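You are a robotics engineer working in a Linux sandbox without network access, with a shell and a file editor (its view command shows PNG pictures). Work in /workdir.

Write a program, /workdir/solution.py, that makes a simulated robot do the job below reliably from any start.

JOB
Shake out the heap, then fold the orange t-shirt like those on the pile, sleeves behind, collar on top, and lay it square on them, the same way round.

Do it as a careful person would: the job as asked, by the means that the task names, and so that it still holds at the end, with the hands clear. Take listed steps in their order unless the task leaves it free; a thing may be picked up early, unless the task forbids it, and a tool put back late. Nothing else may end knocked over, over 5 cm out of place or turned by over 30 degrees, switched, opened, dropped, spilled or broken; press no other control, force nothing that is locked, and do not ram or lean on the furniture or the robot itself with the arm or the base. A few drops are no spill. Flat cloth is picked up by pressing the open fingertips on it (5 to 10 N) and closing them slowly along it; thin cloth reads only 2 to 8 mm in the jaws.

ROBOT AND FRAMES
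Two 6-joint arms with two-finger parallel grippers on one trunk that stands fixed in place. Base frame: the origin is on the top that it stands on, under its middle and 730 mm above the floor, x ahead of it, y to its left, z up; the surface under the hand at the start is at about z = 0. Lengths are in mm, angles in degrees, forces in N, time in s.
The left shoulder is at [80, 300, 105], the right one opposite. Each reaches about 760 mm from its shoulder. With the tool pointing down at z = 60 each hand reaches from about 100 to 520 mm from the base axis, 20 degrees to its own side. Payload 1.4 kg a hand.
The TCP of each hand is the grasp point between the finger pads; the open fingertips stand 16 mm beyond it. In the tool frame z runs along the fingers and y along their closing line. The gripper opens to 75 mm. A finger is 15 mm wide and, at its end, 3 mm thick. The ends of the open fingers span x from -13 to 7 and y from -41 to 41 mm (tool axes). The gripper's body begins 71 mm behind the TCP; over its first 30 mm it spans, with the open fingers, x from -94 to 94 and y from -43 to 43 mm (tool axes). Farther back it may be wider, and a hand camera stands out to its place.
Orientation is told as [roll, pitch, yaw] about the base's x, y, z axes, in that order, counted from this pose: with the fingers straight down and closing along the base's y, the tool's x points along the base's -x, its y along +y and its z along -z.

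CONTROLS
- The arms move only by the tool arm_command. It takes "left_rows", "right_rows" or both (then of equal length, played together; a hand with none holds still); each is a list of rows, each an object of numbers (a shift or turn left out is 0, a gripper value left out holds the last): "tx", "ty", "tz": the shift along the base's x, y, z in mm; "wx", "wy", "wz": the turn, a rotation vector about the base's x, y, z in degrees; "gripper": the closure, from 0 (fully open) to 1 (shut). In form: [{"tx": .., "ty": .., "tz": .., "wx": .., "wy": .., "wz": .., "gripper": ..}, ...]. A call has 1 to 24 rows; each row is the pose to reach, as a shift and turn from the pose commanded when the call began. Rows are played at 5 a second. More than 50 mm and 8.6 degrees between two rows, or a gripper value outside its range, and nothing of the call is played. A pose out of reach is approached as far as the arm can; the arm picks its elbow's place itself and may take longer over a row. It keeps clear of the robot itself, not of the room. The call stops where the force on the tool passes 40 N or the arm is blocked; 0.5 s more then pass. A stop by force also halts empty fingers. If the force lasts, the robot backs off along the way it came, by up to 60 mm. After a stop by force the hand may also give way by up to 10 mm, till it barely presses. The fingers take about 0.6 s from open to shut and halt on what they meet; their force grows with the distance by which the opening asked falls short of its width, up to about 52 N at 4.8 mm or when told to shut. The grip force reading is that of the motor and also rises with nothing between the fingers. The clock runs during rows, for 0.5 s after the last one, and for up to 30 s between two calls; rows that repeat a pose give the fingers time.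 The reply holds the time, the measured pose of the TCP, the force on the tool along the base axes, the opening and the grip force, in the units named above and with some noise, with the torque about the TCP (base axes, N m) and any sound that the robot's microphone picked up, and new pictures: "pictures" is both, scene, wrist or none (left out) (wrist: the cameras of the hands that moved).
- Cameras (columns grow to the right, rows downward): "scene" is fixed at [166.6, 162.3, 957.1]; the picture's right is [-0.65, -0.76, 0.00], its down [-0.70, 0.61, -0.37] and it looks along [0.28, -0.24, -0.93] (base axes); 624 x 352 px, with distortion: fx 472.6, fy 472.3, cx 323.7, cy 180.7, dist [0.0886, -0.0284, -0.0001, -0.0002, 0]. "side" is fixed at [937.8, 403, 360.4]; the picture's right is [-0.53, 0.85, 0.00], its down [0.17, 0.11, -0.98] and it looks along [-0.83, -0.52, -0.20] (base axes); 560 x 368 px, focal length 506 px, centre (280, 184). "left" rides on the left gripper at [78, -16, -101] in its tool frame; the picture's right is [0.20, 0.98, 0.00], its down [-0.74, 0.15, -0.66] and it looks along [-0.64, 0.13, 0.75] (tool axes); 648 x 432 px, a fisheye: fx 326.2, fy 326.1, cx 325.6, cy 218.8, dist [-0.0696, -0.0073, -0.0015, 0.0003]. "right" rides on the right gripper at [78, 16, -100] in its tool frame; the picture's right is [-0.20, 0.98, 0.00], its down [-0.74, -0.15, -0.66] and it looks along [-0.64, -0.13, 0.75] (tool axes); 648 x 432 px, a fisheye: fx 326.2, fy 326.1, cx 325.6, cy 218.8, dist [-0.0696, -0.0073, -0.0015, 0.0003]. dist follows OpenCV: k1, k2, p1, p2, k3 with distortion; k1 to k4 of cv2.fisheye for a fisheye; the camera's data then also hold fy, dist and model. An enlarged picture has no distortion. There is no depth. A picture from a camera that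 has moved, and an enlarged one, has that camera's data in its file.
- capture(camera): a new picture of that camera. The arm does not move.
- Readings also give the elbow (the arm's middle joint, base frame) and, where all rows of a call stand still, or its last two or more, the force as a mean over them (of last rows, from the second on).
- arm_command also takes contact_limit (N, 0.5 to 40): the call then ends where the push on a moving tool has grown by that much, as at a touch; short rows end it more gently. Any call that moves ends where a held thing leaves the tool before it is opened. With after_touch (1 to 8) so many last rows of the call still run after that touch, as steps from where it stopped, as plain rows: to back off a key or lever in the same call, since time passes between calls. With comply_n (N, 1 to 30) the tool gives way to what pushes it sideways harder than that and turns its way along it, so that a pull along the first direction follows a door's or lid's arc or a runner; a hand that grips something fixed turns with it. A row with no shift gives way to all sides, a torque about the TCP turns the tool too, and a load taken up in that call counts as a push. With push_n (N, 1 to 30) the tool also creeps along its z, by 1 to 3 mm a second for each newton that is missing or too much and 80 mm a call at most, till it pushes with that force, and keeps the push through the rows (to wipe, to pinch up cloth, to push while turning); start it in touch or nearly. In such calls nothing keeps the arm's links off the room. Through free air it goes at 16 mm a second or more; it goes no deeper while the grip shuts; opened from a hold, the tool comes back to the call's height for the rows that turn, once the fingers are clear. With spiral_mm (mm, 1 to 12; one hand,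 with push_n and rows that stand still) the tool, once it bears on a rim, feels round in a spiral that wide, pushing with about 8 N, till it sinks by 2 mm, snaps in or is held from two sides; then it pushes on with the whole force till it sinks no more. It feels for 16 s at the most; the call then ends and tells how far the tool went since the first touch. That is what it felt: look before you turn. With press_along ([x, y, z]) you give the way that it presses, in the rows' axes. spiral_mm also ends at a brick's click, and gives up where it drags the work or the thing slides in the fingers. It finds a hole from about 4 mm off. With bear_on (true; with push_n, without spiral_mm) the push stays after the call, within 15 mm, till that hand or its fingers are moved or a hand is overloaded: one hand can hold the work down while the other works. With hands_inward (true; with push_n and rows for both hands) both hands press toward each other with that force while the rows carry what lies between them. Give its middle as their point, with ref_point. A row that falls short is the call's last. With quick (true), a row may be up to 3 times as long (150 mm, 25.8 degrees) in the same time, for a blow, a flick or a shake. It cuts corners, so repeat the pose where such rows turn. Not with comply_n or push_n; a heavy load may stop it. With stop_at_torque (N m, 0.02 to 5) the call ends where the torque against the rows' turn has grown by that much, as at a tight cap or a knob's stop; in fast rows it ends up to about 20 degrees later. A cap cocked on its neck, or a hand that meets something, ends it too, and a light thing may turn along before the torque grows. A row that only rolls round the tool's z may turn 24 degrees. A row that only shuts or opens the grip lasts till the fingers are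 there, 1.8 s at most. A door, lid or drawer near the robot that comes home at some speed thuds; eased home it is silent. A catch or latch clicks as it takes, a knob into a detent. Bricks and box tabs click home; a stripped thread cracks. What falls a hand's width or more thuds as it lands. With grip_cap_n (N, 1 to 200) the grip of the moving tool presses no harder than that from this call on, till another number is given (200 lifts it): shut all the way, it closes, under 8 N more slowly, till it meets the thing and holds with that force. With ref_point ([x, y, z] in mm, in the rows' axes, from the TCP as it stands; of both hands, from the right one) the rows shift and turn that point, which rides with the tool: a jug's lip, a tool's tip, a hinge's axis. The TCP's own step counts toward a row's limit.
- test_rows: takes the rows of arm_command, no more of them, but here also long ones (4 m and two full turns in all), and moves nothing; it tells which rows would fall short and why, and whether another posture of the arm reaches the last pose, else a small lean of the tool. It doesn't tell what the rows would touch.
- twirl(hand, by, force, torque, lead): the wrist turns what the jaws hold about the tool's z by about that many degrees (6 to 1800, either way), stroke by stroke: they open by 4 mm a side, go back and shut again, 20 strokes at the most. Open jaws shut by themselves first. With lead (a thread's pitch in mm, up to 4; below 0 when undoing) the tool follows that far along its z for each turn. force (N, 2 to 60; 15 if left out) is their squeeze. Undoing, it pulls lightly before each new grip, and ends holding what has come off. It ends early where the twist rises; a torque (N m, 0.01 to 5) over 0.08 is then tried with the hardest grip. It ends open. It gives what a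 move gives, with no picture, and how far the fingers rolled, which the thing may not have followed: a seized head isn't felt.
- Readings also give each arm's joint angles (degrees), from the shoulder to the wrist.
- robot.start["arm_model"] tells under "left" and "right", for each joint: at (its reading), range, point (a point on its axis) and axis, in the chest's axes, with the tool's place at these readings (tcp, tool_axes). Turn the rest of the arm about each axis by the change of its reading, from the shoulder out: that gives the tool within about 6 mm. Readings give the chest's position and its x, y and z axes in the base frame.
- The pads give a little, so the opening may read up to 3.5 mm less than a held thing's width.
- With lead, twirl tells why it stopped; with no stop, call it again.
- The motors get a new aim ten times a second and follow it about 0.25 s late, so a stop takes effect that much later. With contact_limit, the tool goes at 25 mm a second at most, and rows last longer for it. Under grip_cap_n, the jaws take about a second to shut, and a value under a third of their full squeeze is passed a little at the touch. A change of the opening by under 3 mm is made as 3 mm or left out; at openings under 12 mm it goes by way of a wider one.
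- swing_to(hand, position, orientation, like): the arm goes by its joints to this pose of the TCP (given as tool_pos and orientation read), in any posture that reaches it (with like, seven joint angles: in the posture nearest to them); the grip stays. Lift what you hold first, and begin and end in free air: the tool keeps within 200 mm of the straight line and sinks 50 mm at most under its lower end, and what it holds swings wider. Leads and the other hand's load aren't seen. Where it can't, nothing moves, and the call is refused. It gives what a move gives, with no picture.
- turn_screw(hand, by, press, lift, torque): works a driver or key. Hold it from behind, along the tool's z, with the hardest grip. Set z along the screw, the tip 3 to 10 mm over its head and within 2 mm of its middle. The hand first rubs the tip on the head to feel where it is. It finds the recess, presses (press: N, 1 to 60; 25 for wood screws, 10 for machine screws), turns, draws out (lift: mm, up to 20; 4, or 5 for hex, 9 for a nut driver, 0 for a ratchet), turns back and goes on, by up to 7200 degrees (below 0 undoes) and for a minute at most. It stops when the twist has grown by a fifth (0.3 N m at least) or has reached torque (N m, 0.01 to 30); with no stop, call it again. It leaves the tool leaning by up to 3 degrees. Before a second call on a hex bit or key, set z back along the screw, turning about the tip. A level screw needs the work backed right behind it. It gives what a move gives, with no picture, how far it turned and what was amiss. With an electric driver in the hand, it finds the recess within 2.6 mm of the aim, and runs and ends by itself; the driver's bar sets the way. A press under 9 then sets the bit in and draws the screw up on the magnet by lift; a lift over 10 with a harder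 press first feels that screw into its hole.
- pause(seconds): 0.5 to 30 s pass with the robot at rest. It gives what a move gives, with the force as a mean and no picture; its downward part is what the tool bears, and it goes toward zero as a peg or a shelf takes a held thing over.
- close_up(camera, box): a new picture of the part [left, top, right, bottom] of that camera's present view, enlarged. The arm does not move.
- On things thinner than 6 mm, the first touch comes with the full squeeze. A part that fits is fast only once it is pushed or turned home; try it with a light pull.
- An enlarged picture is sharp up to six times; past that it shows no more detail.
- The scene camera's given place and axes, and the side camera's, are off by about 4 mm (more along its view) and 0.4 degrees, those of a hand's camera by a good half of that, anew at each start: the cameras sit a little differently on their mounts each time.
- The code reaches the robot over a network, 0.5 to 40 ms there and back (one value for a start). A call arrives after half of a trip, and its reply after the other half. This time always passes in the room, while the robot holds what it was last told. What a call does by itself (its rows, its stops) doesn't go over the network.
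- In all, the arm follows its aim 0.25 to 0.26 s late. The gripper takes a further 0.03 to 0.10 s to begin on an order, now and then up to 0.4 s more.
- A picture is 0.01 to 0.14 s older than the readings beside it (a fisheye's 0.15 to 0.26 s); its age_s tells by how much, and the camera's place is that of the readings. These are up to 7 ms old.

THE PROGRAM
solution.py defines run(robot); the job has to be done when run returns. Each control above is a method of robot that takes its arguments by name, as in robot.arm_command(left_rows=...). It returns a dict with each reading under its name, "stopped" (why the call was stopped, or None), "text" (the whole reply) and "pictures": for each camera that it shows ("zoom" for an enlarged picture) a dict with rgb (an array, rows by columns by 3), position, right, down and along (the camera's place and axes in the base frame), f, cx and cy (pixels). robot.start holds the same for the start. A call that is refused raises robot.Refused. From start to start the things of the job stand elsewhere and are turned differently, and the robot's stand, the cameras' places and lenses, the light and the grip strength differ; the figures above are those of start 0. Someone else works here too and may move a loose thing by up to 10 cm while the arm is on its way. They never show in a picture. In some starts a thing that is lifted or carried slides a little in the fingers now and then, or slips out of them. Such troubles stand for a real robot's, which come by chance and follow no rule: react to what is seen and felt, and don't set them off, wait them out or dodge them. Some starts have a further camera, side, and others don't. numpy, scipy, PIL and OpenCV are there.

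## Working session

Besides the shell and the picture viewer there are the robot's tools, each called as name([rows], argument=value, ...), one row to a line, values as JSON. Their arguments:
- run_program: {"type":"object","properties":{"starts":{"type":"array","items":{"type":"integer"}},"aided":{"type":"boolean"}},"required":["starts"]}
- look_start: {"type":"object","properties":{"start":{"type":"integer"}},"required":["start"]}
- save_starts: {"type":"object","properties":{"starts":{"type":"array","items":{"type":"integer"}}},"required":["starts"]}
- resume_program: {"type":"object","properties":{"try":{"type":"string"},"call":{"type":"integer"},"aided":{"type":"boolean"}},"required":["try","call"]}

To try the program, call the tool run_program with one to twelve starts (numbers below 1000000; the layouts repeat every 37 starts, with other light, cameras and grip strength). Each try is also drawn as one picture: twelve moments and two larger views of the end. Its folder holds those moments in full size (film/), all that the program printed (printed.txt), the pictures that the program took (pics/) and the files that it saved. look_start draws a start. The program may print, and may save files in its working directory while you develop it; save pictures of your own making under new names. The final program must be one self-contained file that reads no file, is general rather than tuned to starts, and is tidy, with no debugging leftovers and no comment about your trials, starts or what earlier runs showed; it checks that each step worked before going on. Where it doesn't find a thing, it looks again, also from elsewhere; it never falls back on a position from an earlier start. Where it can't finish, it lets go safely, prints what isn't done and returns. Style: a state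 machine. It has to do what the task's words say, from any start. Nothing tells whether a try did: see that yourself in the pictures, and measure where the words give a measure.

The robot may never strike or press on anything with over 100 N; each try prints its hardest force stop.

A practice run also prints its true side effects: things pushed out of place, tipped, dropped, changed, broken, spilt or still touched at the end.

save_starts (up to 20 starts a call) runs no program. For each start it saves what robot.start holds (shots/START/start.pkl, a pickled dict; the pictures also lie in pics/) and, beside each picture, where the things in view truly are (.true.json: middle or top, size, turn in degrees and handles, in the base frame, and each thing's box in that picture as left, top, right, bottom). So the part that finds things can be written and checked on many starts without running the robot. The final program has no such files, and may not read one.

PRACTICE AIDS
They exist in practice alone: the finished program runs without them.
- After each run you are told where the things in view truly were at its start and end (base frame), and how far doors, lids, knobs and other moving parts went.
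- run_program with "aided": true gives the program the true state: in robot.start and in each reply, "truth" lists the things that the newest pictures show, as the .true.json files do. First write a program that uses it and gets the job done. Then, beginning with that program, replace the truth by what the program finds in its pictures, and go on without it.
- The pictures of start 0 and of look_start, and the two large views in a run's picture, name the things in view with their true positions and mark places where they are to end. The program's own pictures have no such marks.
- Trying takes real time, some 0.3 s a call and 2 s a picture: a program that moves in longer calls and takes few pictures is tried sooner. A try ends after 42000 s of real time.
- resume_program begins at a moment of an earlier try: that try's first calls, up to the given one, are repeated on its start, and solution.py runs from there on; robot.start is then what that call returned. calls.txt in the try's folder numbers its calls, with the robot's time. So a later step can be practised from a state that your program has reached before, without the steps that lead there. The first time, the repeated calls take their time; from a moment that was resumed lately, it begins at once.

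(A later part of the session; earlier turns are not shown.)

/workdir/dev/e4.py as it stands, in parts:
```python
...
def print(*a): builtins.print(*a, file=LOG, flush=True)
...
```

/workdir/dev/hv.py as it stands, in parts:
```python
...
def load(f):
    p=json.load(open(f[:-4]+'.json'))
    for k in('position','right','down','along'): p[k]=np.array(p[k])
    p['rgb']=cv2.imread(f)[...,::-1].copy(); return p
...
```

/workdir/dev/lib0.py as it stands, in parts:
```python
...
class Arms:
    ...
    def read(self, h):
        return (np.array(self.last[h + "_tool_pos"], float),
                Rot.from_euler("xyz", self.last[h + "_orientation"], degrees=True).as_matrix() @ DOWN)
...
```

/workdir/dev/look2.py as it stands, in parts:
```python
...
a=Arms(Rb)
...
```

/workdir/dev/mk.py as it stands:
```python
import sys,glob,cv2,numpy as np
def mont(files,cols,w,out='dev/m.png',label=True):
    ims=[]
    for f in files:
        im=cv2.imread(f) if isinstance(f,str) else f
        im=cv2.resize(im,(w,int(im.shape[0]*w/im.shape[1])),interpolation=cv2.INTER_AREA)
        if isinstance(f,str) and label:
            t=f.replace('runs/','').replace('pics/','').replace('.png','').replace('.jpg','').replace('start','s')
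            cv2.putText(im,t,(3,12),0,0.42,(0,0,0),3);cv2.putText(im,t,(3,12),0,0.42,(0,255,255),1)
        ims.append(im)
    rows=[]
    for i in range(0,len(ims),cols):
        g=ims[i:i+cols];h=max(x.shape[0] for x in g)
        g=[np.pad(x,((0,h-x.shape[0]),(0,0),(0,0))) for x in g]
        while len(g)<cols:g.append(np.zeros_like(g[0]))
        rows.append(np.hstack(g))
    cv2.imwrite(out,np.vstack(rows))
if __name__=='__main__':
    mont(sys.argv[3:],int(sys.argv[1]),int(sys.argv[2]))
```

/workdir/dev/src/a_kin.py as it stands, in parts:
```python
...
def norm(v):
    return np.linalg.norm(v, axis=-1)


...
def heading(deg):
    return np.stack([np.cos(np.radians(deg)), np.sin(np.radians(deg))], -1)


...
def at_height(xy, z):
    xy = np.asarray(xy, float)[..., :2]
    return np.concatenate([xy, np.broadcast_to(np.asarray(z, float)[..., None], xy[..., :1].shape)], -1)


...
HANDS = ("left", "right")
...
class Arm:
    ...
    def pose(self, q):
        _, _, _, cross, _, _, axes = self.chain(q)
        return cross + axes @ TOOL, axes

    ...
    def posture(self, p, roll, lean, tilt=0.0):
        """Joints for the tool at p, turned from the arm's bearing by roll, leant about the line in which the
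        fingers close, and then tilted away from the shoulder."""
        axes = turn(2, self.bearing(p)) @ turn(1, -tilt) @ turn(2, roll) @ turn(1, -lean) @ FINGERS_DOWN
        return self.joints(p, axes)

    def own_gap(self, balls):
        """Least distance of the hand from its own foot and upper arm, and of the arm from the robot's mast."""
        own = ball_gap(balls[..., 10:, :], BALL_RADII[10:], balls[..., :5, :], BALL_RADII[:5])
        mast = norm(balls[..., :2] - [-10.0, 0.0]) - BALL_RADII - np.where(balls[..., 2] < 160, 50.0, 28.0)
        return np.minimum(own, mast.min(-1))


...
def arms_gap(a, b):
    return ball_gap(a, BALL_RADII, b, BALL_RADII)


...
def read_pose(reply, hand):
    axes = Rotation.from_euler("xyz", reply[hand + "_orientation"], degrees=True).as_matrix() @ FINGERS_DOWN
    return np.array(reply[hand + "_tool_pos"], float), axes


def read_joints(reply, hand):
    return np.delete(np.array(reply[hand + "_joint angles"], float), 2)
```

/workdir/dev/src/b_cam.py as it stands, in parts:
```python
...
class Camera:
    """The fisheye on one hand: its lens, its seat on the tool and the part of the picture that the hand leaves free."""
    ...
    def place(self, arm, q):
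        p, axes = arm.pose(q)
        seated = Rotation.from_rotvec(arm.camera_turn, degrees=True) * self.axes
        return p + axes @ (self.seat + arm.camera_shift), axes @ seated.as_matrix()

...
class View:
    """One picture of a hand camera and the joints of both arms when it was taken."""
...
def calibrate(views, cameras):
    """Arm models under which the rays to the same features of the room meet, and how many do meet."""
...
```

View /workdir/dev/m.png

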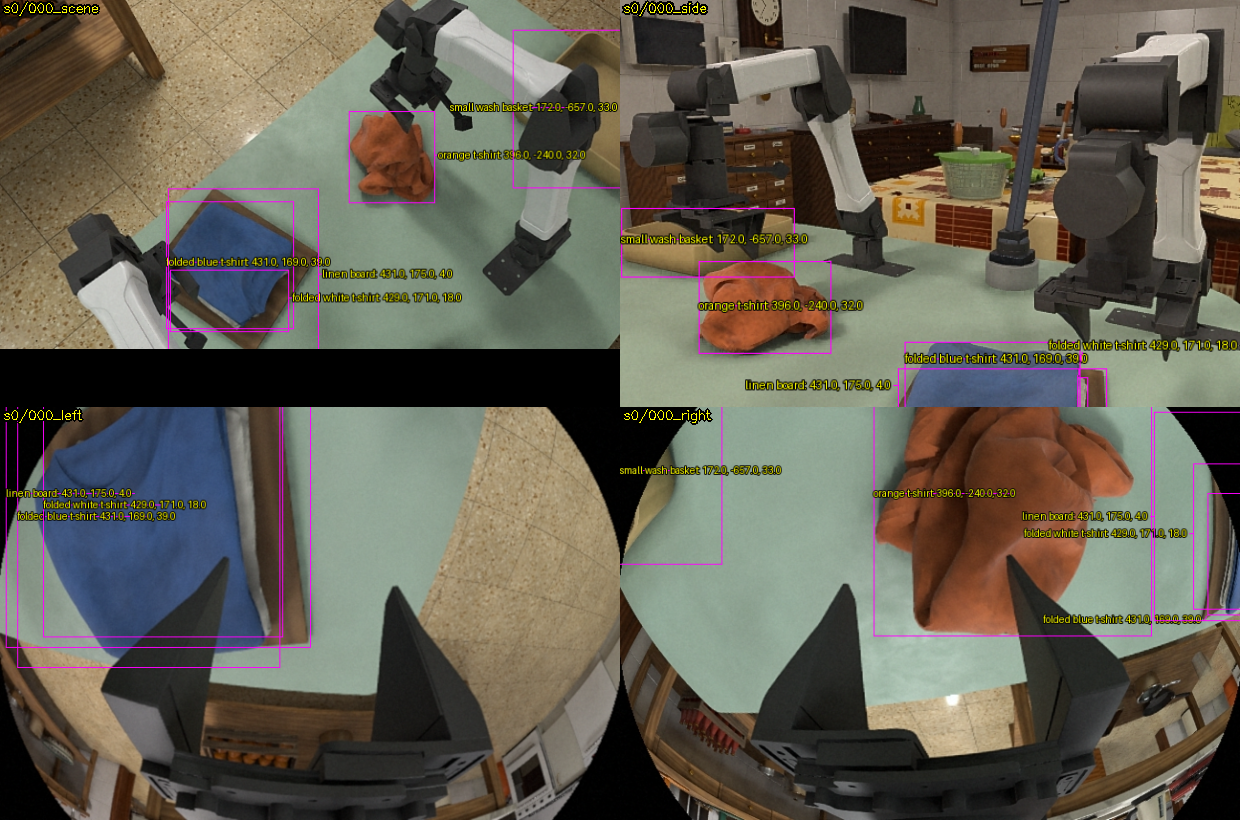

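```bash
cd /workdir && python3 dev/mk.py 5 380 $(for s in 8 12 14 16 28 31 36; do ls runs/005_start$s/v_*.jpg; done); cat shots/0/pics/*scene*true.json; grep LOOK runs/005_start8/log.txt
```

```text
{"time_s": 0.0, "things": [{"name": "orange t-shirt", "centre": [396.0, -240.0, 32.0], "corners": [[277.0, -244.0, 12.0], [417.0, -336.0, 13.0], [495.0, -244.0, 35.0], [373.0, -130.0, 30.0]], "top_z": 102.0, "own_corners": [[386.0, -284.0, 2.0], [380.0, -221.0, 1.0], [374.0, -143.0, 1.0], [458.0, -262.0, 1.0]], "lies_open": 0.2, "neck": [379.0, -210.0, 51.0], "box": [351, 112, 437, 204]}, {"name": "folded blue t-shirt", "centre": [431.0, 169.0, 39.0], "size": [189.0, 229.0, 21.0], "yaw": 108.0, "tilt": 0, "foot_top_z": [29.0, 50.0], "box": [167, 203, 295, 331]}, {"name": "folded white t-shirt", "centre": [429.0, 171.0, 18.0], "size": [189.0, 229.0, 21.0], "yaw": 105.0, "tilt": 0, "foot_top_z": [6.0, 30.0], "box": [171, 272, 290, 334]}, {"name": "linen board", "centre": [431.0, 175.0, 4.0], "size": [230.0, 270.0, 8.0], "yaw": 107.0, "tilt": 0, "foot_top_z": [0.0, 8.0], "box": [169, 190, 320, 359]}, {"name": "small wash basket", "centre": [172.0, -657.0, 33.0], "size": [260.0, 280.0, 66.0], "yaw": 94.0, "tilt": 0, "foot_top_z": [0.0, 66.0], "box": [516, 30, 655, 189]}]}HANDLOOK right [-41.1, -27.5, 0.0, 80.4, 87.5, 78.3, 2.3]
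HANDLOOK right [-4.2, -16.9, 0.0, 93.3, 63.1, 80.9, 105.9]
HANDLOOK left [-24.6, -18.8, 0.0, 75.4, 87.3, 92.9, 22.1]
HANDLOOK left [-23.1, -17.1, 0.0, 73.9, 87.4, 92.8, 26.4]
LOOK 0 {'own_corners': [[351.0, -170.0, 2.0], [348.0, -233.0, 1.0], [343.0, -311.0, 1.0], [276.0, -182.0, 1.0]], 'neck': [347.0, -244.0, 51.0], 'lies_open': 0.19}
LOOK 1 {'own_corners': [[383.0, -295.0, 2.0], [342.0, -349.0, 1.0], [320.0, -200.0, 1.0], [383.0, -101.0, 1.0]], 'neck': [244.0, -157.0, 12.0], 'lies_open': 0.28}
LOOK 2 {'own_corners': [[389.0, -170.0, 29.0], [353.0, -101.0, 14.0], [295.0, -222.0, 1.0], [461.0, -432.0, 9.0]], 'neck': [315.0, -418.0, 25.0], 'lies_open': 0.36}
LOOK 3 {'own_corners': [[390.0, -188.0, 1.0], [479.0, -35.0, 9.0], [303.0, -224.0, 1.0], [457.0, -500.0, 1.0]], 'neck': [393.0, -438.0, 18.0], 'lies_open': 0.5}
LOOK 4 {'own_corners': [[480.0, -280.0, 13.0], [425.0, 12.0, 7.0], [150.0, 18.0, 3.0], [189.0, -368.0, 5.0]], 'neck': [198.0, -198.0, 26.0], 'lies_open': 0.65}
```

View /workdir/dev/m.png

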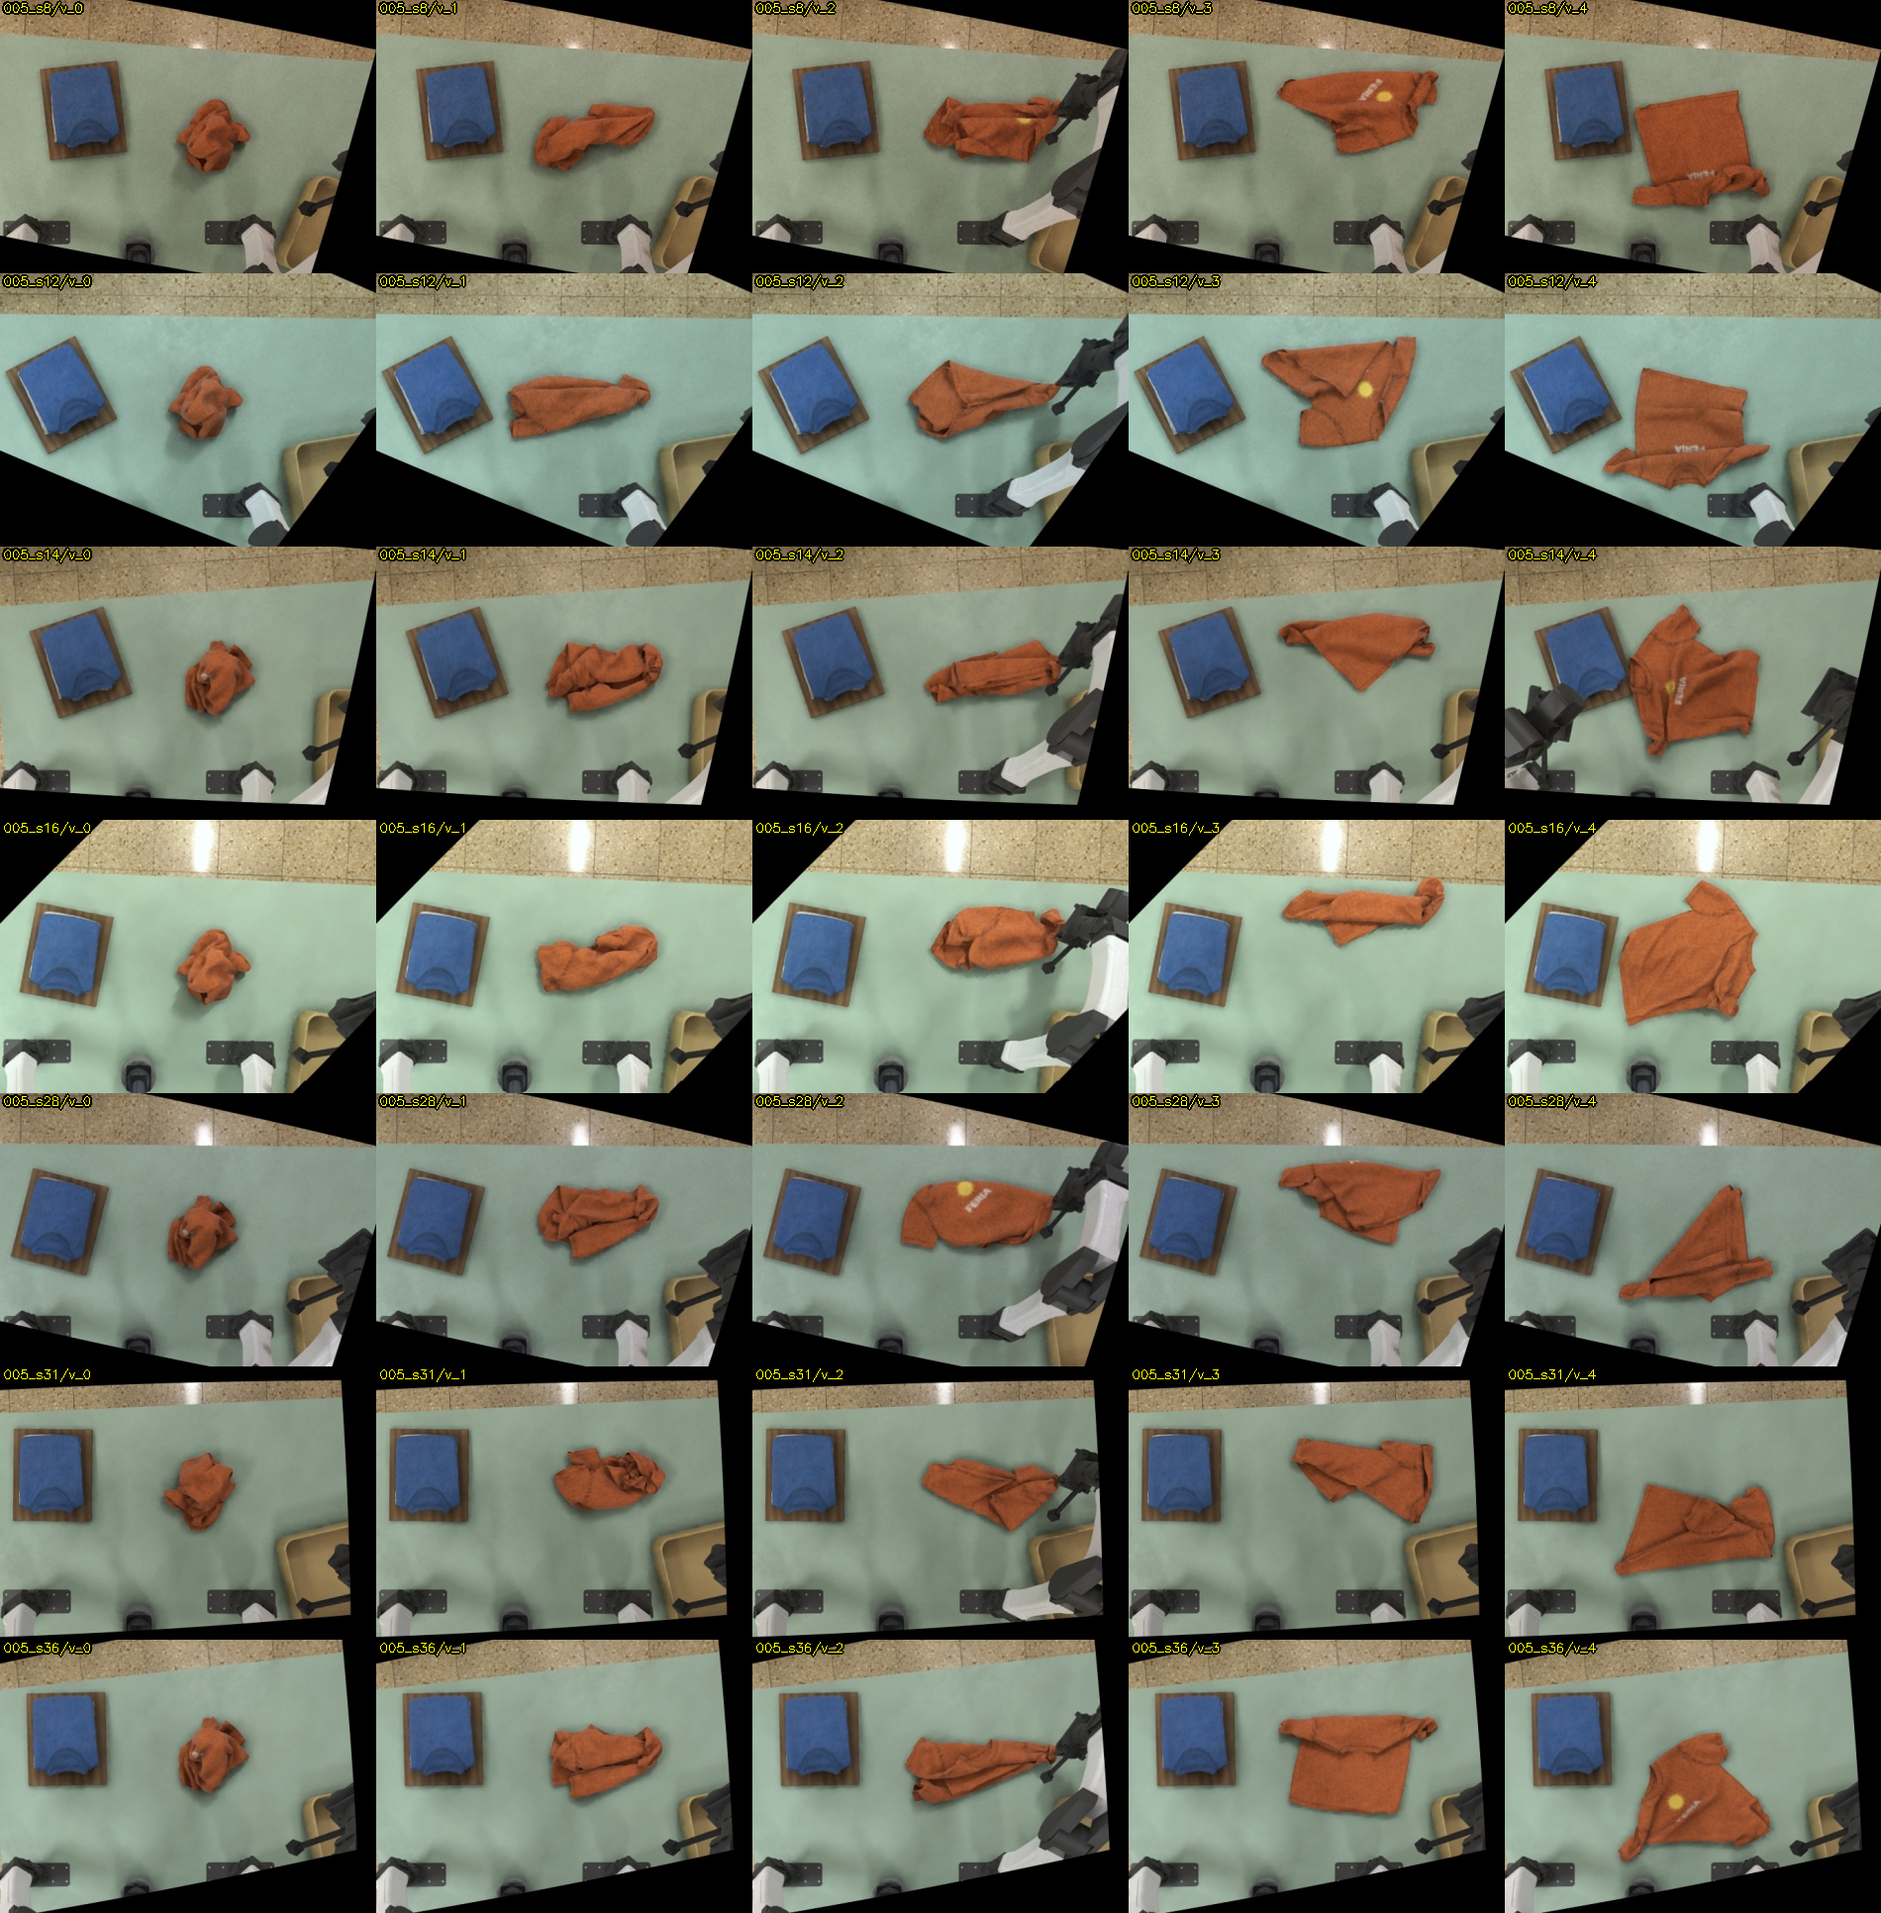

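```bash
cd /workdir && cut -c1-330 runs/005_start8/log.txt | grep -v "^LOOK\|STRETCH" | awk 'NR<12 || (NR>14 && NR<24) || NR>58' | head -44; cat dev/ba2.py; python3 - <<'E'
import pickle
d=pickle.load(open('runs/007_start8/cal.pkl','rb'))
print(d[3][1]['text']); print({k:v for k,v in d[3][1]['pictures']['left'].items() if k!='rgb'})
E
```

```text
t=2.2 (+2.2, real 1) left cmd [230. 440. 300.] at [231.0, 438.6, 297.6] F [-0.2, 0.1, 1.6] w 45.0  
t=2.2 (+2.2, real 1) right cmd [ 230. -440.  300.] at [230.1, -439.1, 296.7] F [0.2, -0.3, -0.7] w 45.0  
  !! unreachable right [ 214. -384.  329.] [-41.52123051 -26.70583622  78.50501424  89.29016568  76.93818135
   2.41193183]
  !! unreachable right [ 198. -327.  357.] [-44.19599355 -23.31601666  65.90203175 105.34145808  63.21837972
   2.24607888]
  !! unreachable right [ 181. -271.  386.] [-44.87617147 -20.29248321  55.44853586 119.98936888  50.74866738
   2.02342037]
  !! unreachable right [ 165. -214.  415.] [-34.17519857 -21.90082922  52.05582675 121.87328332  42.77130268
  15.43401892]
t=3.4 (+1.2, real 2) right cmd [ 149. -158.  443.] at [214.5, -387.7, 324.6] F [0.8, 0.2, -0.8] w 0.0  ['right hand out of reach, approached as far as the arm can: row 1 (row 1: joint 4 at its end (1 is at the shoulder); short by 5.0 mm and 1.0 degrees)']
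t=5.3 (+1.9, real 2) right cmd [ 390. -255.  301.] at [391.1, -256.4, 305.7] F [0.1, 0.0, 0.8] w 0.0  
HANDLOOK right [-4.2, -16.9, 0.0, 93.3, 63.1, 80.9, 105.9]
t=8.1 (+2.8, real 2) right cmd [ 230. -440.  300.] at [230.9, -438.5, 301.8] F [1.1, -0.1, 1.8] w 45.3  
  !! unreachable left [259. 382. 324.] [-24.79055794 -18.09745698  73.81920105  88.4066798   92.65196611
  21.94963495]
  !! unreachable left [287. 324. 349.] [-14.47996153  -6.77934254  55.93492685 100.78256104  88.40939727
  40.81510925]
  !! unreachable left [316. 266. 373.] [ -6.46663544   4.19996879  38.36659151 109.15651245  81.18435673
  57.77594376]
t=64.2 (+0.8, real 7) left cmd [400.  60. 400.] at [398.7, 52.2, 399.7] F [0.4, -0.4, 0.3] w 2.1  
t=64.2 (+0.8, real 7) right cmd [ 400. -360.  400.] at [399.9, -356.1, 396.7] F [-1.6, 0.9, -2.8] w 5.7  
t=64.9 (+0.7, real 6) left cmd [400.  70. 400.] at [398.0, 60.2, 398.7] F [-0.1, -1.9, -0.1] w 2.1  
t=64.9 (+0.7, real 6) right cmd [ 400. -370.  400.] at [400.1, -362.9, 396.9] F [0.4, 1.5, -0.5] w 5.7  
t=65.6 (+0.7, real 6) left cmd [400.  80. 400.] at [397.1, 66.8, 399.2] F [-0.4, -2.1, -0.7] w 2.1  
t=65.6 (+0.7, real 6) right cmd [ 400. -380.  400.] at [400.8, -369.3, 396.4] F [-0.4, 2.8, -2.9] w 6.0  
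t=66.3 (+0.7, real 7) left cmd [400.  90. 400.] at [396.6, 73.8, 399.3] F [0.9, -5.0, -0.1] w 2.1  
t=66.3 (+0.7, real 7) right cmd [ 400. -390.  400.] at [401.5, -375.3, 396.7] F [-0.5, 4.0, -2.8] w 6.0  
t=67.1 (+0.8, real 7) left cmd [400. 100. 400.] at [395.5, 79.9, 398.1] F [-0.9, -2.8, -1.9] w 2.1  
t=67.1 (+0.8, real 7) right cmd [ 400. -400.  400.] at [401.5, -381.0, 395.8] F [-0.5, 3.7, 0.1] w 6.3  
t=68.8 (+1.7, real 19) left cmd [400.  78. 400.] at [400.7, 69.0, 402.1] F [0.8, -1.4, 1.5] w 2.1  
t=68.8 (+1.7, real 19) right cmd [ 400. -378.  400.] at [402.3, -367.1, 399.0] F [-0.4, 1.7, -0.3] w 5.7  
HUNG {'own_corners': [[532.0, -110.0, 231.0], [409.0, 68.0, 367.0], [436.0, -158.0, 144.0], [426.0, -353.0, 318.0]], 'neck': [357.0, -316.0, 303.0], 'lies_open': 0.31}
t=71.9 (+3.1, real 30) left cmd [490. -42.  50.] at [489.7, -56.2, 51.3] F [-2.9, 1.2, -2.6] w 2.1  
t=71.9 (+3.1, real 30) right cmd [ 490. -498.   50.] at [489.9, -489.3, 49.7] F [-3.2, 3.8, -1.6] w 5.7  
t=74.5 (+2.6, real 12) left cmd [230. 440. 300.] at [232.8, 435.7, 299.7] F [-0.3, -0.9, -2.9] w 45.0  
t=74.5 (+2.6, real 12) right cmd [ 230. -440.  300.] at [232.7, -439.4, 300.7] F [-1.0, 0.1, -1.8] w 44.7  
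t=89.8 (+15.3, real 141) left cmd [ 321. -238.    7.] at [331.0, -253.8, 34.9] F [0.4, 0.0, 4.3] w 4.8  
t=89.8 (+15.3, real 141) right cmd [ 521. -483.    7.] at [518.4, -490.7, 19.4] F [0.3, -1.1, 3.7] w 4.2  
dist 316.07589163579115
t=90.9 (+1.1, real 10) left cmd [ 321. -238.  110.] at [325.6, -240.8, 113.4] F [-1.6, 3.4, -1.3] w 3.3  
t=90.9 (+1.1, real 10) right cmd [ 521. -483.  110.] at [519.7, -485.3, 109.6] F [-3.7, 1.2, -2.1] w 4.2  
t=93.2 (+2.3, real 20) left cmd [400. -12. 450.] at [397.6, -15.7, 450.6] F [-2.0, 0.7, -3.8] w 3.0  
t=93.2 (+2.3, real 20) right cmd [ 400. -288.  450.] at [404.3, -289.0, 444.7] F [-0.3, -0.1, -2.7] w 4.2  
import sys,pickle; sys.path.insert(0,'dev')
from lib0 import *
from scipy.optimize import least_squares
np.set_printoptions(precision=1,suppress=True,linewidth=200)
for s in (8,16,28,31):
  rows=pickle.load(open(f'dev/ba{s}.pkl','rb'))
  for h in HANDS:
    rs=[r for r in rows if r[0]==h]; dirs=np.sign(np.diff([r[1] for r in rs],axis=0)); dirs[0]=np.sign(rs[1][1]-[-60,-20,75,80,90,0]); rs=rs[1:]
    def model(x,q,dr):
        g2=np.sin(np.radians(q[1]));g3=np.sin(np.radians(q[1]+q[2]-14));g4=np.sin(np.radians(q[1]+q[2]+q[3]))
        p,R=fk(h,q+x[:6]+x[12:18]*dr+np.array([0,x[18]*(g2+0.6*g3+0.15*g4),x[19]*(g3+0.25*g4),x[20]*g4,0,0]))
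        return p+x[6:9]+R@x[9:12],R
    def res(x,use):
        o=[]
        for r,dr in zip(rs,dirs):
            p,R=model(x*use,r[1],dr); c=R@[78,0,-100]+p-(r[5]@[78,0,-100]+r[4])
            o.append(np.r_[c/2,Rot.from_matrix(R@r[5].T).as_rotvec(degrees=True)/0.2])
        return np.r_[np.ravel(o),x/np.r_[[3]*6,[10]*3,[3]*3,[1]*9]]
    for name,use in (('off',[1]*6+[0]*3+[1]*3+[0]*9),('+T',[1]*12+[0]*9),('+bl',[1]*6+[0]*3+[1]*9+[0]*3),('+sag',[1]*6+[0]*3+[1]*3+[0]*6+[1]*3),('all',[1]*21)):
        r=least_squares(res,np.zeros(21),args=(np.array(use),),loss='soft_l1'); e=r.fun[:-21].reshape(-1,6)
        x=r.x*use; g=[]
        for p in ([250,0,16],[400,SIDE[h]*300,16],[450,0,16]):
            R=least_tilt(h,np.array(p,float),0,9); g.append(model(x*np.r_[[1]*9,0,0,0,[1]*9],joints(h,p,R),0)[0]-p)
        print(s,h[0],name,'pos %.1f rot %.2f'%(np.sqrt((e[:,:3]**2).mean())*2,np.sqrt((e[:,3:]**2).mean())*.2),r.x[np.array(use)>0],*(g if name in('off','all') else []))
time_s: 8.5
left_tool_pos: [244.5, 287.7, 507.4]
left_orientation: [73.2, 27.1, -109.6]
left_contact_force: [0.0, 0.6, -1.1]
left_mean force: [-0.38, 0.04, -0.7]
left_torque: [-0.04, 0.0, 0.02]
left_width: 0.0
left_finger_force: 39.1
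left_joint angles: [49.2, -36.4, 0.0, 70.7, 74.3, 126.0, -107.0]
left_elbow: [-29.1, 404.0, 316.9]
right_tool_pos: [176.3, -501.9, 343.0]
right_orientation: [-0.4, -45.2, -59.5]
right_contact_force: [-0.3, -0.9, 0.5]
right_mean force: [0.22, -0.24, 0.33]
right_torque: [-0.03, 0.0, 0.0]
right_width: 0.0
right_finger_force: 39.2
right_joint angles: [-59.9, -20.2, 0.0, 74.7, 80.2, 90.1, -0.3]
right_elbow: [24.2, -238.1, 353.1]
left joints allow a turn about the tool's z of: [0.0, -90.0]
chest position: [0.0, 0.0, 105.1]
chest axes: [[1.0, 0.0, 0.0], [0.0, 1.0, 0.0], [0.0, 0.0, 1.0]]
{'position': array([171.6, 381.2, 555.5]), 'right': array([ 0.1838, -0.3257,  0.9275]), 'down': array([-0.8229, -0.567 , -0.0361]), 'along': array([ 0.5377, -0.7565, -0.3722]), 'f': 326.2, 'cx': 325.6, 'cy': 218.8, 'fy': 326.1, 'dist': array([-0.0696, -0.0073, -0.0015,  0.0003]), 'model': 'fisheye', 'age_s': 0.215}
```

```bash
cd /workdir && cat > dev/tcal.py <<'E'
import pickle,time,re
exec(open('dev/src/a_kin.py').read()+open('dev/src/b_cam.py').read())
np.set_printoptions(precision=1,suppress=True,linewidth=200)
for s in (8,16,28,31):
    d=pickle.load(open(f'runs/007_start{s}/cal.pkl','rb'))
    cams={h:Camera(d[0][1],h) for h in HANDS}
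    views=[View(h,r['pictures'][h]['rgb'],{k:read_joints(r,k) for k in HANDS}) for h,r in d[2:]]
    sub=[v for i,v in enumerate(views) if i%16<14 and i%16%3!=1]
    t=time.process_time(); arms,n=calibrate(sub,cams); print(s,len(sub),n,time.process_time()-t)
    ref=pickle.load(open(f'dev/ba{s}.pkl','rb'))
    for h in HANDS:
        print(h,arms[h].offsets,arms[h].base,arms[h].camera_shift,arms[h].camera_turn)
        e=np.array([cams[h].place(arms[h],np.delete(r[1],2) if len(r[1])==7 else r[1])[0]-r[4] for r in ref if r[0]==h]); print('   vs ref',e.mean(0),e.std(0))
    E={h:[] for h in HANDS}
    for l in open(f'runs/007_start{s}/log.txt'):
        m=re.search(r'(left|right) cmd \[(.*?)\] at \[(.*?)\]',l)
        if m: E[m[1]].append(np.array(m[3].split(','),float)-np.array(m[2].split(),float))
    for h in HANDS: print('track',h,np.median(E[h],0),np.std(E[h],0))
E
python3 dev/tcal.py
```

```text
8 18 1806 6.029218305
left [-0.1  1.1 -0.9  2.5 -0.8 -0.4] [ 58.7 304.9 105.7] [ 0.2 -1.5 -5. ] [ 0.  -0.1  0.1]
   vs ref [-109.3   23.3   52.6] [15.9 55.1 18.2]
right [-0.3  0.3  0.7  1.  -0.9  1.6] [  61.3 -304.9  102.1] [ 1.7 -0.4 -4.4] [-0.1 -0.1  0. ]
   vs ref [-61.  -68.9  37.7] [31.  63.8 46.1]
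track left [ 0.3 -0.3 -0.7] [1.5 1.3 1.6]
track right [-0.7 -0.1  0.9] [1.8 1.3 2. ]
16 18 2141 6.916917526
left [ 0.7  0.  -1.7  2.2  0.4  5.7] [ 58.3 299.5 103.9] [ 2.2 -0.8 -3.4] [ 0.  -0.2 -0. ]
   vs ref [-80.6  27.4  68.6] [41.2 68.3 23.4]
right [ 0.4  0.8 -1.3  2.2  1.8  2.9] [  61.7 -299.5  103.1] [-2.1  0.7 -2.6] [ 0.3  0.4 -0. ]
   vs ref [-42.6 -92.   41. ] [34.  26.3 30.1]
track left [0.2 1.  0.1] [1.3 1.1 2. ]
track right [-0.6  0.6  0.2] [1.2 1.7 1.3]
28 18 2007 4.574443341
left [-0.   1.2 -1.3  0.7 -1.6  2.6] [ 60.  300.  105.1] [-0.8  0.2 -2.5] [-0.1  0.  -0. ]
   vs ref [-90.1  14.5  69.6] [17.5 39.9 19.1]
right [ 0.   0.  -0.7  5.3  1.1  0.4] [  60.  -300.   104.3] [-0.2  0.6 -4.1] [-0.1 -0.1 -0. ]
   vs ref [-51.9 -97.2  42.7] [38.9 35.8 42.5]
track left [-0.2  0.2  0. ] [1.2 0.8 1.6]
track right [0.1 0.1 0.9] [1.4 1.4 1.5]
31 18 1761 6.711707044000001
left [-0.9 -0.6 -1.6  2.1  1.  -0.7] [ 58.7 300.6 100.4] [ 1.2 -1.1 -2.6] [-0.  0.  0.]
   vs ref [-95.6   0.3  69. ] [24.5 46.1 22.1]
right [-1.1  0.7 -0.7  3.  -1.8 -1.1] [  61.3 -300.6  109.2] [ 2.1  0.8 -4.8] [ 0. -0. -0.]
   vs ref [-50.9 -93.7  36.9] [45.3 33.3 44.9]
track left [ 1.3 -0.1 -0.5] [2.1 1.5 3.3]
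track right [ 0.3 -0.1 -0.7] [1.5 2.3 3. ]
```

```bash
cd /workdir && cat > dev/src/c_rig.py <<'E'
# ---------------------------------------------------------------- motion

class Setback(Exception):
    """A step did not go as planned, so that the things have to be looked at anew."""


PARK = np.array([-60.0, -20.0, 75.0, 80.0, 90.0, 0.0])
JAWS = 75.0
# Paces, as the longest step between two rows.
CREEP, GENTLE, STEADY, BRISK, FLICK = 14.0, 26.0, 46.0, 90.0, 140.0


def between(keys, stations):
    """Values at fractional row numbers of a table."""
    keys = np.asarray(keys, float)
    flat = keys.reshape(len(keys), -1)
    columns = [np.interp(stations, np.arange(len(keys)), column) for column in flat.T]
    return np.stack(columns, -1).reshape(np.shape(stations) + keys.shape[1:])


class Rig:
    """Both arms. Moves are queued as rows of postures and jaw openings, and played by flush."""

    def __init__(self, robot):
        self.robot, self.reply = robot, robot.start
        self.cameras = {hand: Camera(robot.start, hand) for hand in HANDS}
        self.arms = {hand: Arm(hand, np.zeros(len(ERROR_SIZES))) for hand in HANDS}
        self.random = np.random.default_rng(0)
        self.opening = dict.fromkeys(HANDS, JAWS)
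        self.queue, self.aim, self.commanded = [], {}, {}
        self.take_stock()

    def take_stock(self):
        self.queue = []
        self.aim = self.joints()
        self.commanded = {hand: read_pose(self.reply, hand) for hand in HANDS}

    def joints(self):
        return {hand: read_joints(self.reply, hand) for hand in HANDS}

    def place(self, hand):
        return self.arms[hand].pose(read_joints(self.reply, hand))[0]

    def width(self, hand):
        return self.reply[hand + "_width"]

    def stay(self, rows=1, openings=None):
        self.opening = {**self.opening, **(openings or {})}
        self.queue += [(self.aim, self.opening)] * rows

    def lead(self, paths, pace, openings=None):
        """Queue rows that take each of these hands through its postures, all in step."""
        keys = {hand: np.vstack([self.aim[hand], path]) for hand, path in paths.items()}
        legs = max(map(len, keys.values())) - 1
        stations = np.linspace(0, legs, 24 * legs + 1)
        effort = np.full(24 * legs, 1e-6)
        for hand, postures in keys.items():
            p, axes = NOMINAL[hand].pose(between(postures, stations))
            turns = Rotation.from_matrix(axes[1:] @ axes[:-1].transpose(0, 2, 1)).magnitude()
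            effort = np.maximum.reduce([effort, norm(np.diff(p, axis=0)), 6.0 * np.degrees(turns)])
        spent = np.r_[0.0, np.cumsum(effort)]
        for station in np.interp(np.linspace(0, spent[-1], int(np.ceil(spent[-1] / pace)) + 1)[1:], spent, stations):
            self.aim = {**self.aim, **{hand: between(postures, station) for hand, postures in keys.items()}}
            self.stay(1, openings)

    def flush(self, pictures="none"):
        while self.queue:
            steps, self.queue = self.queue[:24], self.queue[24:]
            rows, ends = {}, {}
            for hand in HANDS:
                origin, origin_axes = self.commanded[hand]
                p, axes = NOMINAL[hand].pose([aim[hand] for aim, _ in steps])
                turns = Rotation.from_matrix(axes @ origin_axes.T).as_rotvec(degrees=True)
                table = np.c_[p - origin, turns, [1.0 - opening[hand] / JAWS for _, opening in steps]]
                names = ("tx", "ty", "tz", "wx", "wy", "wz", "gripper")
                rows[hand + "_rows"] = [dict(zip(names, row)) for row in table.tolist()]
                ends[hand] = p[-1], axes[-1]
            try:
                self.reply = self.robot.arm_command(**rows, quick=True, pictures="none" if self.queue else pictures)
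            except self.robot.Refused as refusal:
                self.queue, self.aim = [], self.joints()
                raise Setback(f"a move was refused: {refusal}") from refusal
            self.commanded = ends
            if self.reply["stopped"] or "out of reach" in self.reply["text"]:
                self.take_stock()
                raise Setback(f"a move ended early: {self.reply['stopped'] or 'out of reach'}")

    def gaps(self, pairs):
        """For pairs of postures: each arm's height over the table and gap to the robot, and the gap between them."""
        balls = [self.arms[hand].balls(pairs[:, i]) for i, hand in enumerate(HANDS)]
        heights = [(b[:, 5:, 2] - BALL_RADII[5:]).min(-1) for b in balls]
        return np.stack(heights + [self.arms[h].own_gap(b) for h, b in zip(HANDS, balls)] + [arms_gap(*balls)], -1)

    def travel(self, goals, openings=None):
        """Queue a way through free air to these postures."""
        ends = np.array([[self.aim[hand] for hand in HANDS], [goals.get(hand, self.aim[hand]) for hand in HANDS]])
        needed = np.minimum([100.0, 100.0, 15.0, 15.0, 30.0], self.gaps(ends).min(0) - 3.0)
        # Detours lead through blends of the two ends and the parked posture, with the first joint blended apart.
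        blends = self.random.dirichlet([0.3] * 3, (1500, 2, 2, 2))[..., [0, 1, 1, 1, 1, 1], :]
        detours = (blends * np.stack([*ends, [PARK, PARK]], -1)).sum(-1)
        ways = [ends] + [np.array([ends[0], *detour[:1 + i % 2], ends[1]]) for i, detour in enumerate(detours)]
        for way in sorted(ways, key=lambda w: np.abs(np.diff(w, axis=0)).max((1, 2)).sum() + 10 * len(w)):
            if (self.gaps(between(way, np.linspace(0, len(way) - 1, 20 * len(way)))) > needed).all():
                for pair in way[1:]:
                    self.lead(dict(zip(HANDS, pair)), BRISK, openings)
                return
        raise Setback("the arms find no free way")

    def photograph(self, goals):
        """Views from these postures; a hand that has none is parked."""
        self.travel({**dict.fromkeys(HANDS, PARK), **goals}, dict.fromkeys(HANDS, 0.0))
        self.stay(2)
        self.flush()
        return [View(hand, self.robot.capture(camera=hand)["pictures"][hand]["rgb"], self.joints()) for hand in goals]


E
cat > dev/hook.py <<'E'

# ======== DEV HOOKS
import builtins, pickle, time, traceback, os
LOG = open('log.txt', 'w')
np.set_printoptions(precision=1, suppress=True, linewidth=220)
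def log(*a): builtins.print(*a, file=LOG, flush=True)
def R0(x): return np.round(np.asarray(x, float)).astype(int).tolist()
class Spy:
    def __init__(s, robot):
        s.r = robot; s.start = robot.start; s.Refused = robot.Refused; s.n = 0; s.t = robot.start['time_s']; s.t0 = time.time(); s.truth = {}; s.note(robot.start)
    def note(s, r):
        for t in r.get('truth', []) or []: s.truth[t['name']] = t
    def __getattr__(s, name):
        def call(**kw):
            r = getattr(s.r, name)(**kw); s.n += 1; s.note(r)
            if name == 'arm_command':
                odd = [l for l in r['text'].split('\n') if not l.startswith(('left_', 'right_', 'chest', 'time_s')) and 'joints allow' not in l]
                log('  #%d t=%.1f (+%.1f, %d rows, real %.0f)' % (s.n, r['time_s'], r['time_s'] - s.t, len(kw.get('left_rows') or kw.get('right_rows')), time.time() - s.t0),
                    *['%s %s F%s w%.1f' % (h[0], R0(r[h + '_tool_pos']), R0(r[h + '_contact_force']), r[h + '_width']) for h in HANDS], ('STOPPED %s' % r['stopped']) if r['stopped'] else '', ('ODD %s' % odd) if odd else '')
            s.t = r.get('time_s', s.t)
            return r
        return call
def pack(views): return [(v.hand, cv2.imencode('.jpg', v.rgb[..., ::-1], [1, 97, cv2.IMWRITE_JPEG_SAMPLING_FACTOR, cv2.IMWRITE_JPEG_SAMPLING_FACTOR_444])[1], v.joints) for v in views]
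E
cat > dev/e5.py <<'E'
SURVEY = np.array([[91,-26,126,80,146,-99],[38,4,114,0,143,-93],[6,0,91,76,139,-106],[8,23,35,67,77,-109],[-104,-1,55,80,97,-88],[-29,43,44,55,30,35],[14,9,101,76,46,50],[-82,-39,80,79,130,104],[25,3,85,45,133,104],[92,-34,95,66,68,101]],float)
def run(robot):
    robot = Spy(robot); rig = Rig(robot); views = []
    try:
        for q in SURVEY: views += rig.photograph(dict.fromkeys(HANDS, q))
        rig.travel(dict.fromkeys(HANDS, PARK)); rig.flush()
    except Setback: log(traceback.format_exc())
    T = robot.truth; touches = []
    try:
      for h in HANDS:
        arm = rig.arms[h]; n = 0
        for p, roll, lean in (([170, -70], 0, 0), ([150, 20], 60, 0), ([190, 300 * arm.side], -90, 0), ([480, 440 * arm.side], 0, 25), ([300, 470 * arm.side], 90, 0)):
            p = np.array(p, float)
            if min(norm(np.array(t['centre'][:2]) - p) for t in T.values()) < 215: continue
            Q = arm.posture(at_height([p] * 3, [125, 35, -8]), np.full(3, roll), np.full(3, lean))
            if np.isnan(Q).any(): log('nan', h, p); continue
            rig.travel({h: Q[0], OTHER[h]: PARK}, {h: 30}); rig.lead({h: Q[1]}, STEADY); rig.lead({h: Q[2]}, CREEP); rig.stay(1); rig.flush()
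            touches.append((h, rig.joints()[h], rig.reply[h + '_contact_force'])); rig.lead({h: Q[0]}, STEADY)
      for h in ('right',):
        arm = NOMINAL[h]; q0 = arm.posture(np.array([300., -300, 120]), 0., 0.)
        rig.travel({h: q0, OTHER[h]: PARK}); rig.flush(); p0, a0 = rig.commanded[h]; rng = np.random.default_rng(int(robot.start['pictures']['scene']['position'][2] * 10)); n = 0
        while n < 25:
            p = at_height(arm.base[:2] + rng.uniform(60, 190) * heading(rng.uniform(-100, 100)), rng.uniform(20, 200)); q = arm.posture(p, rng.uniform(-110, 110), rng.uniform(-30, 30), rng.uniform(-30, 30))
            if np.isnan(q).any(): continue
            g = arm.own_gap(arm.balls(q))
            if g > 25 and q[2] < 150: continue
            P, A = arm.pose(between([q0, q], np.linspace(0, 1, 7)[1:])); n += 1
            rows = [dict(zip(("tx", "ty", "tz", "wx", "wy", "wz"), r)) for r in np.c_[P - p0, Rotation.from_matrix(A @ a0.T).as_rotvec(degrees=True)].tolist()]
            log('TEST', round(float(g)), R0(q), R0(p), robot.test_rows(right_rows=rows)['text'][:260].replace('\n', ' '))
    except Exception: log(traceback.format_exc())
    pickle.dump(dict(start={k: v for k, v in robot.start.items()}, views=pack(views), truth=robot.truth, touches=touches), open('survey.pkl', 'wb'))
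E
cat dev/src/[abc]_*.py dev/hook.py dev/e5.py > solution.py
cat > dev/fake.py <<'E'
"""kinematic stand-in for the robot (no cloth), to catch errors before a real run"""
import pickle, numpy as np
from scipy.spatial.transform import Rotation
class Fake:
    class Refused(Exception): pass
    def __init__(s, S, start=0):
        s.S=S; s.start=pickle.load(open(f'/workdir/shots/{start}/start.pkl','rb')); s.r=dict(s.start); s.cmd={h:S['read_pose'](s.start,h) for h in S['HANDS']}
        import json,glob
        s.start['truth']=json.load(open(glob.glob(f'/workdir/shots/{start}/pics/*scene.true.json')[0]))['things']
    def arm_command(s, quick=False, pictures=None, **kw):
        S=s.S; r=dict(s.r); r['stopped']=None; r['text']=''
        for h in S['HANDS']:
            rows=kw.get(h+'_rows')
            if not rows: continue
            p0,a0=s.cmd[h]; pl,al=p0,a0
            for w in rows:
                p=p0+[w['tx'],w['ty'],w['tz']]; a=Rotation.from_rotvec([w['wx'],w['wy'],w['wz']],degrees=True).as_matrix()@a0
                assert np.linalg.norm(p-pl)<150 and np.degrees(Rotation.from_matrix(a@al.T).magnitude())<25.8 and 0<=w['gripper']<=1
                q=S['NOMINAL'][h].joints(p,a); assert not np.isnan(q).any(),(h,p); pl,al=p,a
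            s.cmd[h]=p,a; r[h+'_tool_pos']=p.tolist(); r[h+'_orientation']=Rotation.from_matrix(a@S['FINGERS_DOWN']).as_euler('xyz',degrees=True).tolist()
            r[h+'_joint angles']=np.insert(q,2,0).tolist(); r[h+'_width']=max(5,75*(1-w['gripper'])); n=len(rows)
        r['time_s']=s.r['time_s']+0.5+0.2*n; s.r=r; return r
    def capture(s,camera): return s.r
    def test_rows(s,**kw): return {'text':''}
E
mkdir -p /tmp/w && cd /tmp/w && python3 -c "
import sys; sys.path.insert(0,'/workdir/dev'); from fake import Fake
exec(open('/workdir/solution.py').read()); run(Fake(globals()))"; head -20 log.txt | cut -c1-150
```

```text
  #1 t=4.1 (+4.1, 18 rows, real 0) l [219, 134, 228] F[0, 0, 0] w5.0 r [219, -134, 228] F[-1, 0, 0] w5.0  ODD ['']
  #4 t=7.2 (+3.1, 13 rows, real 0) l [479, 175, 243] F[0, 0, 0] w5.0 r [479, -175, 243] F[-1, 0, 0] w5.0  ODD ['']
  #7 t=9.1 (+1.9, 7 rows, real 0) l [386, 420, 280] F[0, 0, 0] w5.0 r [386, -420, 280] F[-1, 0, 0] w5.0  ODD ['']
  #10 t=11.2 (+2.1, 8 rows, real 0) l [564, 232, 400] F[0, 0, 0] w5.0 r [564, -232, 400] F[-1, 0, 0] w5.0  ODD ['']
  #13 t=14.3 (+3.1, 13 rows, real 0) l [-86, 620, 398] F[0, 0, 0] w5.0 r [-86, -620, 398] F[-1, 0, 0] w5.0  ODD ['']
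  #16 t=17.2 (+2.9, 12 rows, real 0) l [570, 404, 242] F[0, 0, 0] w5.0 r [570, -404, 242] F[-1, 0, 0] w5.0  ODD ['']
  #19 t=19.3 (+2.1, 8 rows, real 0) l [284, 100, 172] F[0, 0, 0] w5.0 r [284, -100, 172] F[-1, 0, 0] w5.0  ODD ['']
  #22 t=22.8 (+3.5, 15 rows, real 0) l [11, 481, 429] F[0, 0, 0] w5.0 r [11, -481, 429] F[-1, 0, 0] w5.0  ODD ['']
  #25 t=25.5 (+2.7, 11 rows, real 0) l [501, 185, 292] F[0, 0, 0] w5.0 r [501, -185, 292] F[-1, 0, 0] w5.0  ODD ['']
Traceback (most recent call last):
  File "<string>", line 419, in run
  File "<string>", line 386, in photograph
  File "<string>", line 382, in travel
Setback: the arms find no free way

nan left [170. -70.]
  #28 t=29.2 (+3.7, 16 rows, real 2) l [152, 16, -4] F[0, 0, 0] w30.0 r [177, -503, 342] F[-1, 0, 0] w5.0  ODD ['']
  #29 t=32.9 (+3.7, 16 rows, real 2) l [193, 299, -6] F[0, 0, 0] w30.0 r [177, -503, 342] F[-1, 0, 0] w5.0  ODD ['']
  #30 t=37.0 (+4.1, 18 rows, real 2) l [485, 442, 0] F[0, 0, 0] w30.0 r [177, -503, 342] F[-1, 0, 0] w5.0  ODD ['']
  #31 t=41.1 (+4.1, 18 rows, real 2) l [303, 473, -4] F[0, 0, 0] w30.0 r [177, -503, 342] F[-1, 0, 0] w5.0  ODD ['']
```

```bash
cd /tmp/w && python3 - <<'E'
import sys; sys.path.insert(0,'/workdir/dev'); from fake import Fake
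exec(open('/workdir/solution.py').read()); rig=Rig(Fake(globals()))
for rev in (1,-1):
  for k in range(10):
    P=np.stack([SURVEY,np.roll(SURVEY[::rev],k,0)],1); print(rev,k,R0(rig.gaps(P)[:,4]))
print(rig.gaps(P).round())
E
```

```text
1 0 [95, 54, 445, 329, 452, 496, 169, 112, 98, 112]
1 1 [155, 194, 255, 405, 472, 496, 397, 260, 295, 298]
1 2 [273, 261, 304, 246, 473, 496, 396, 378, 203, 133]
1 3 [112, 101, 316, 305, 368, 496, 355, 290, 439, 288]
1 4 [219, 246, 278, 321, 294, 388, 356, 315, 423, 416]
1 5 [345, 158, 306, 250, 292, 345, 158, 306, 250, 292]
1 6 [294, 388, 356, 315, 423, 416, 219, 246, 278, 321]
1 7 [305, 368, 496, 355, 290, 439, 288, 112, 101, 316]
1 8 [304, 246, 473, 496, 396, 378, 203, 133, 273, 261]
1 9 [194, 255, 405, 472, 496, 397, 260, 295, 298, 155]
-1 0 [155, 101, 306, 355, 496, 496, 355, 306, 101, 155]
-1 1 [95, 261, 278, 315, 396, 496, 396, 315, 278, 261]
-1 2 [194, 194, 316, 250, 290, 397, 397, 290, 250, 316]
-1 3 [304, 54, 304, 321, 423, 378, 169, 378, 423, 321]
-1 4 [305, 255, 255, 305, 292, 439, 260, 260, 439, 292]
-1 5 [294, 246, 445, 246, 294, 416, 203, 112, 203, 416]
-1 6 [345, 368, 405, 405, 368, 345, 288, 295, 295, 288]
-1 7 [219, 388, 473, 329, 473, 388, 219, 133, 98, 133]
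-1 8 [112, 158, 496, 472, 472, 496, 158, 112, 298, 298]
-1 9 [273, 246, 356, 496, 452, 496, 356, 246, 273, 112]
[[186. 266.  41. 205. 273.]
 [173. 258. 200.  36. 246.]
 [249. 148. 169. 144. 356.]
 [295. 204. 206. 186. 496.]
 [317. 317. 200. 200. 452.]
 [204. 295. 186. 206. 496.]
 [148. 249. 144. 169. 356.]
 [258. 173.  36. 200. 246.]
 [266. 186. 205.  41. 273.]
 [272. 272.  39.  39. 112.]]
```

```bash
cd /tmp/w && python3 - <<'E'
import sys; sys.path.insert(0,'/workdir/dev'); from fake import Fake
exec(open('/workdir/solution.py').read()); rig=Rig(Fake(globals()))
P=between(np.stack([SURVEY[8:],SURVEY[8:]],1),np.linspace(0,1,11)); print(rig.gaps(P).round()); print(rig.arms['left'].balls(SURVEY[9]).round().tolist())
E
```

```text
[[266. 266. 205. 205.  98.]
 [274. 274. 202. 202.  12.]
 [283. 283. 200. 200. -38.]
 [291. 291. 191. 191. -27.]
 [300. 300. 155. 155. -26.]
 [308. 308.  91.  91. -29.]
 [303. 303.  30.  30. -44.]
 [296. 296.  -9.  -9. -23.]
 [289. 289.  16.  16. -26.]
 [281. 281. -11. -11.  33.]
 [272. 272.  39.  39. 112.]]
[[60.0, 300.0, 50.0], [59.0, 280.0, 105.0], [61.0, 317.0, 160.0], [62.0, 354.0, 214.0], [63.0, 391.0, 269.0], [64.0, 428.0, 324.0], [66.0, 466.0, 367.0], [63.0, 391.0, 409.0], [61.0, 316.0, 451.0], [58.0, 241.0, 493.0], [56.0, 182.0, 448.0], [55.0, 149.0, 491.0], [39.0, 153.0, 424.0], [26.0, 142.0, 383.0], [34.0, 108.0, 419.0], [-37.0, 160.0, 447.0], [-81.0, 163.0, 459.0], [-20.0, 99.0, 388.0], [-50.0, 72.0, 370.0]]
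```

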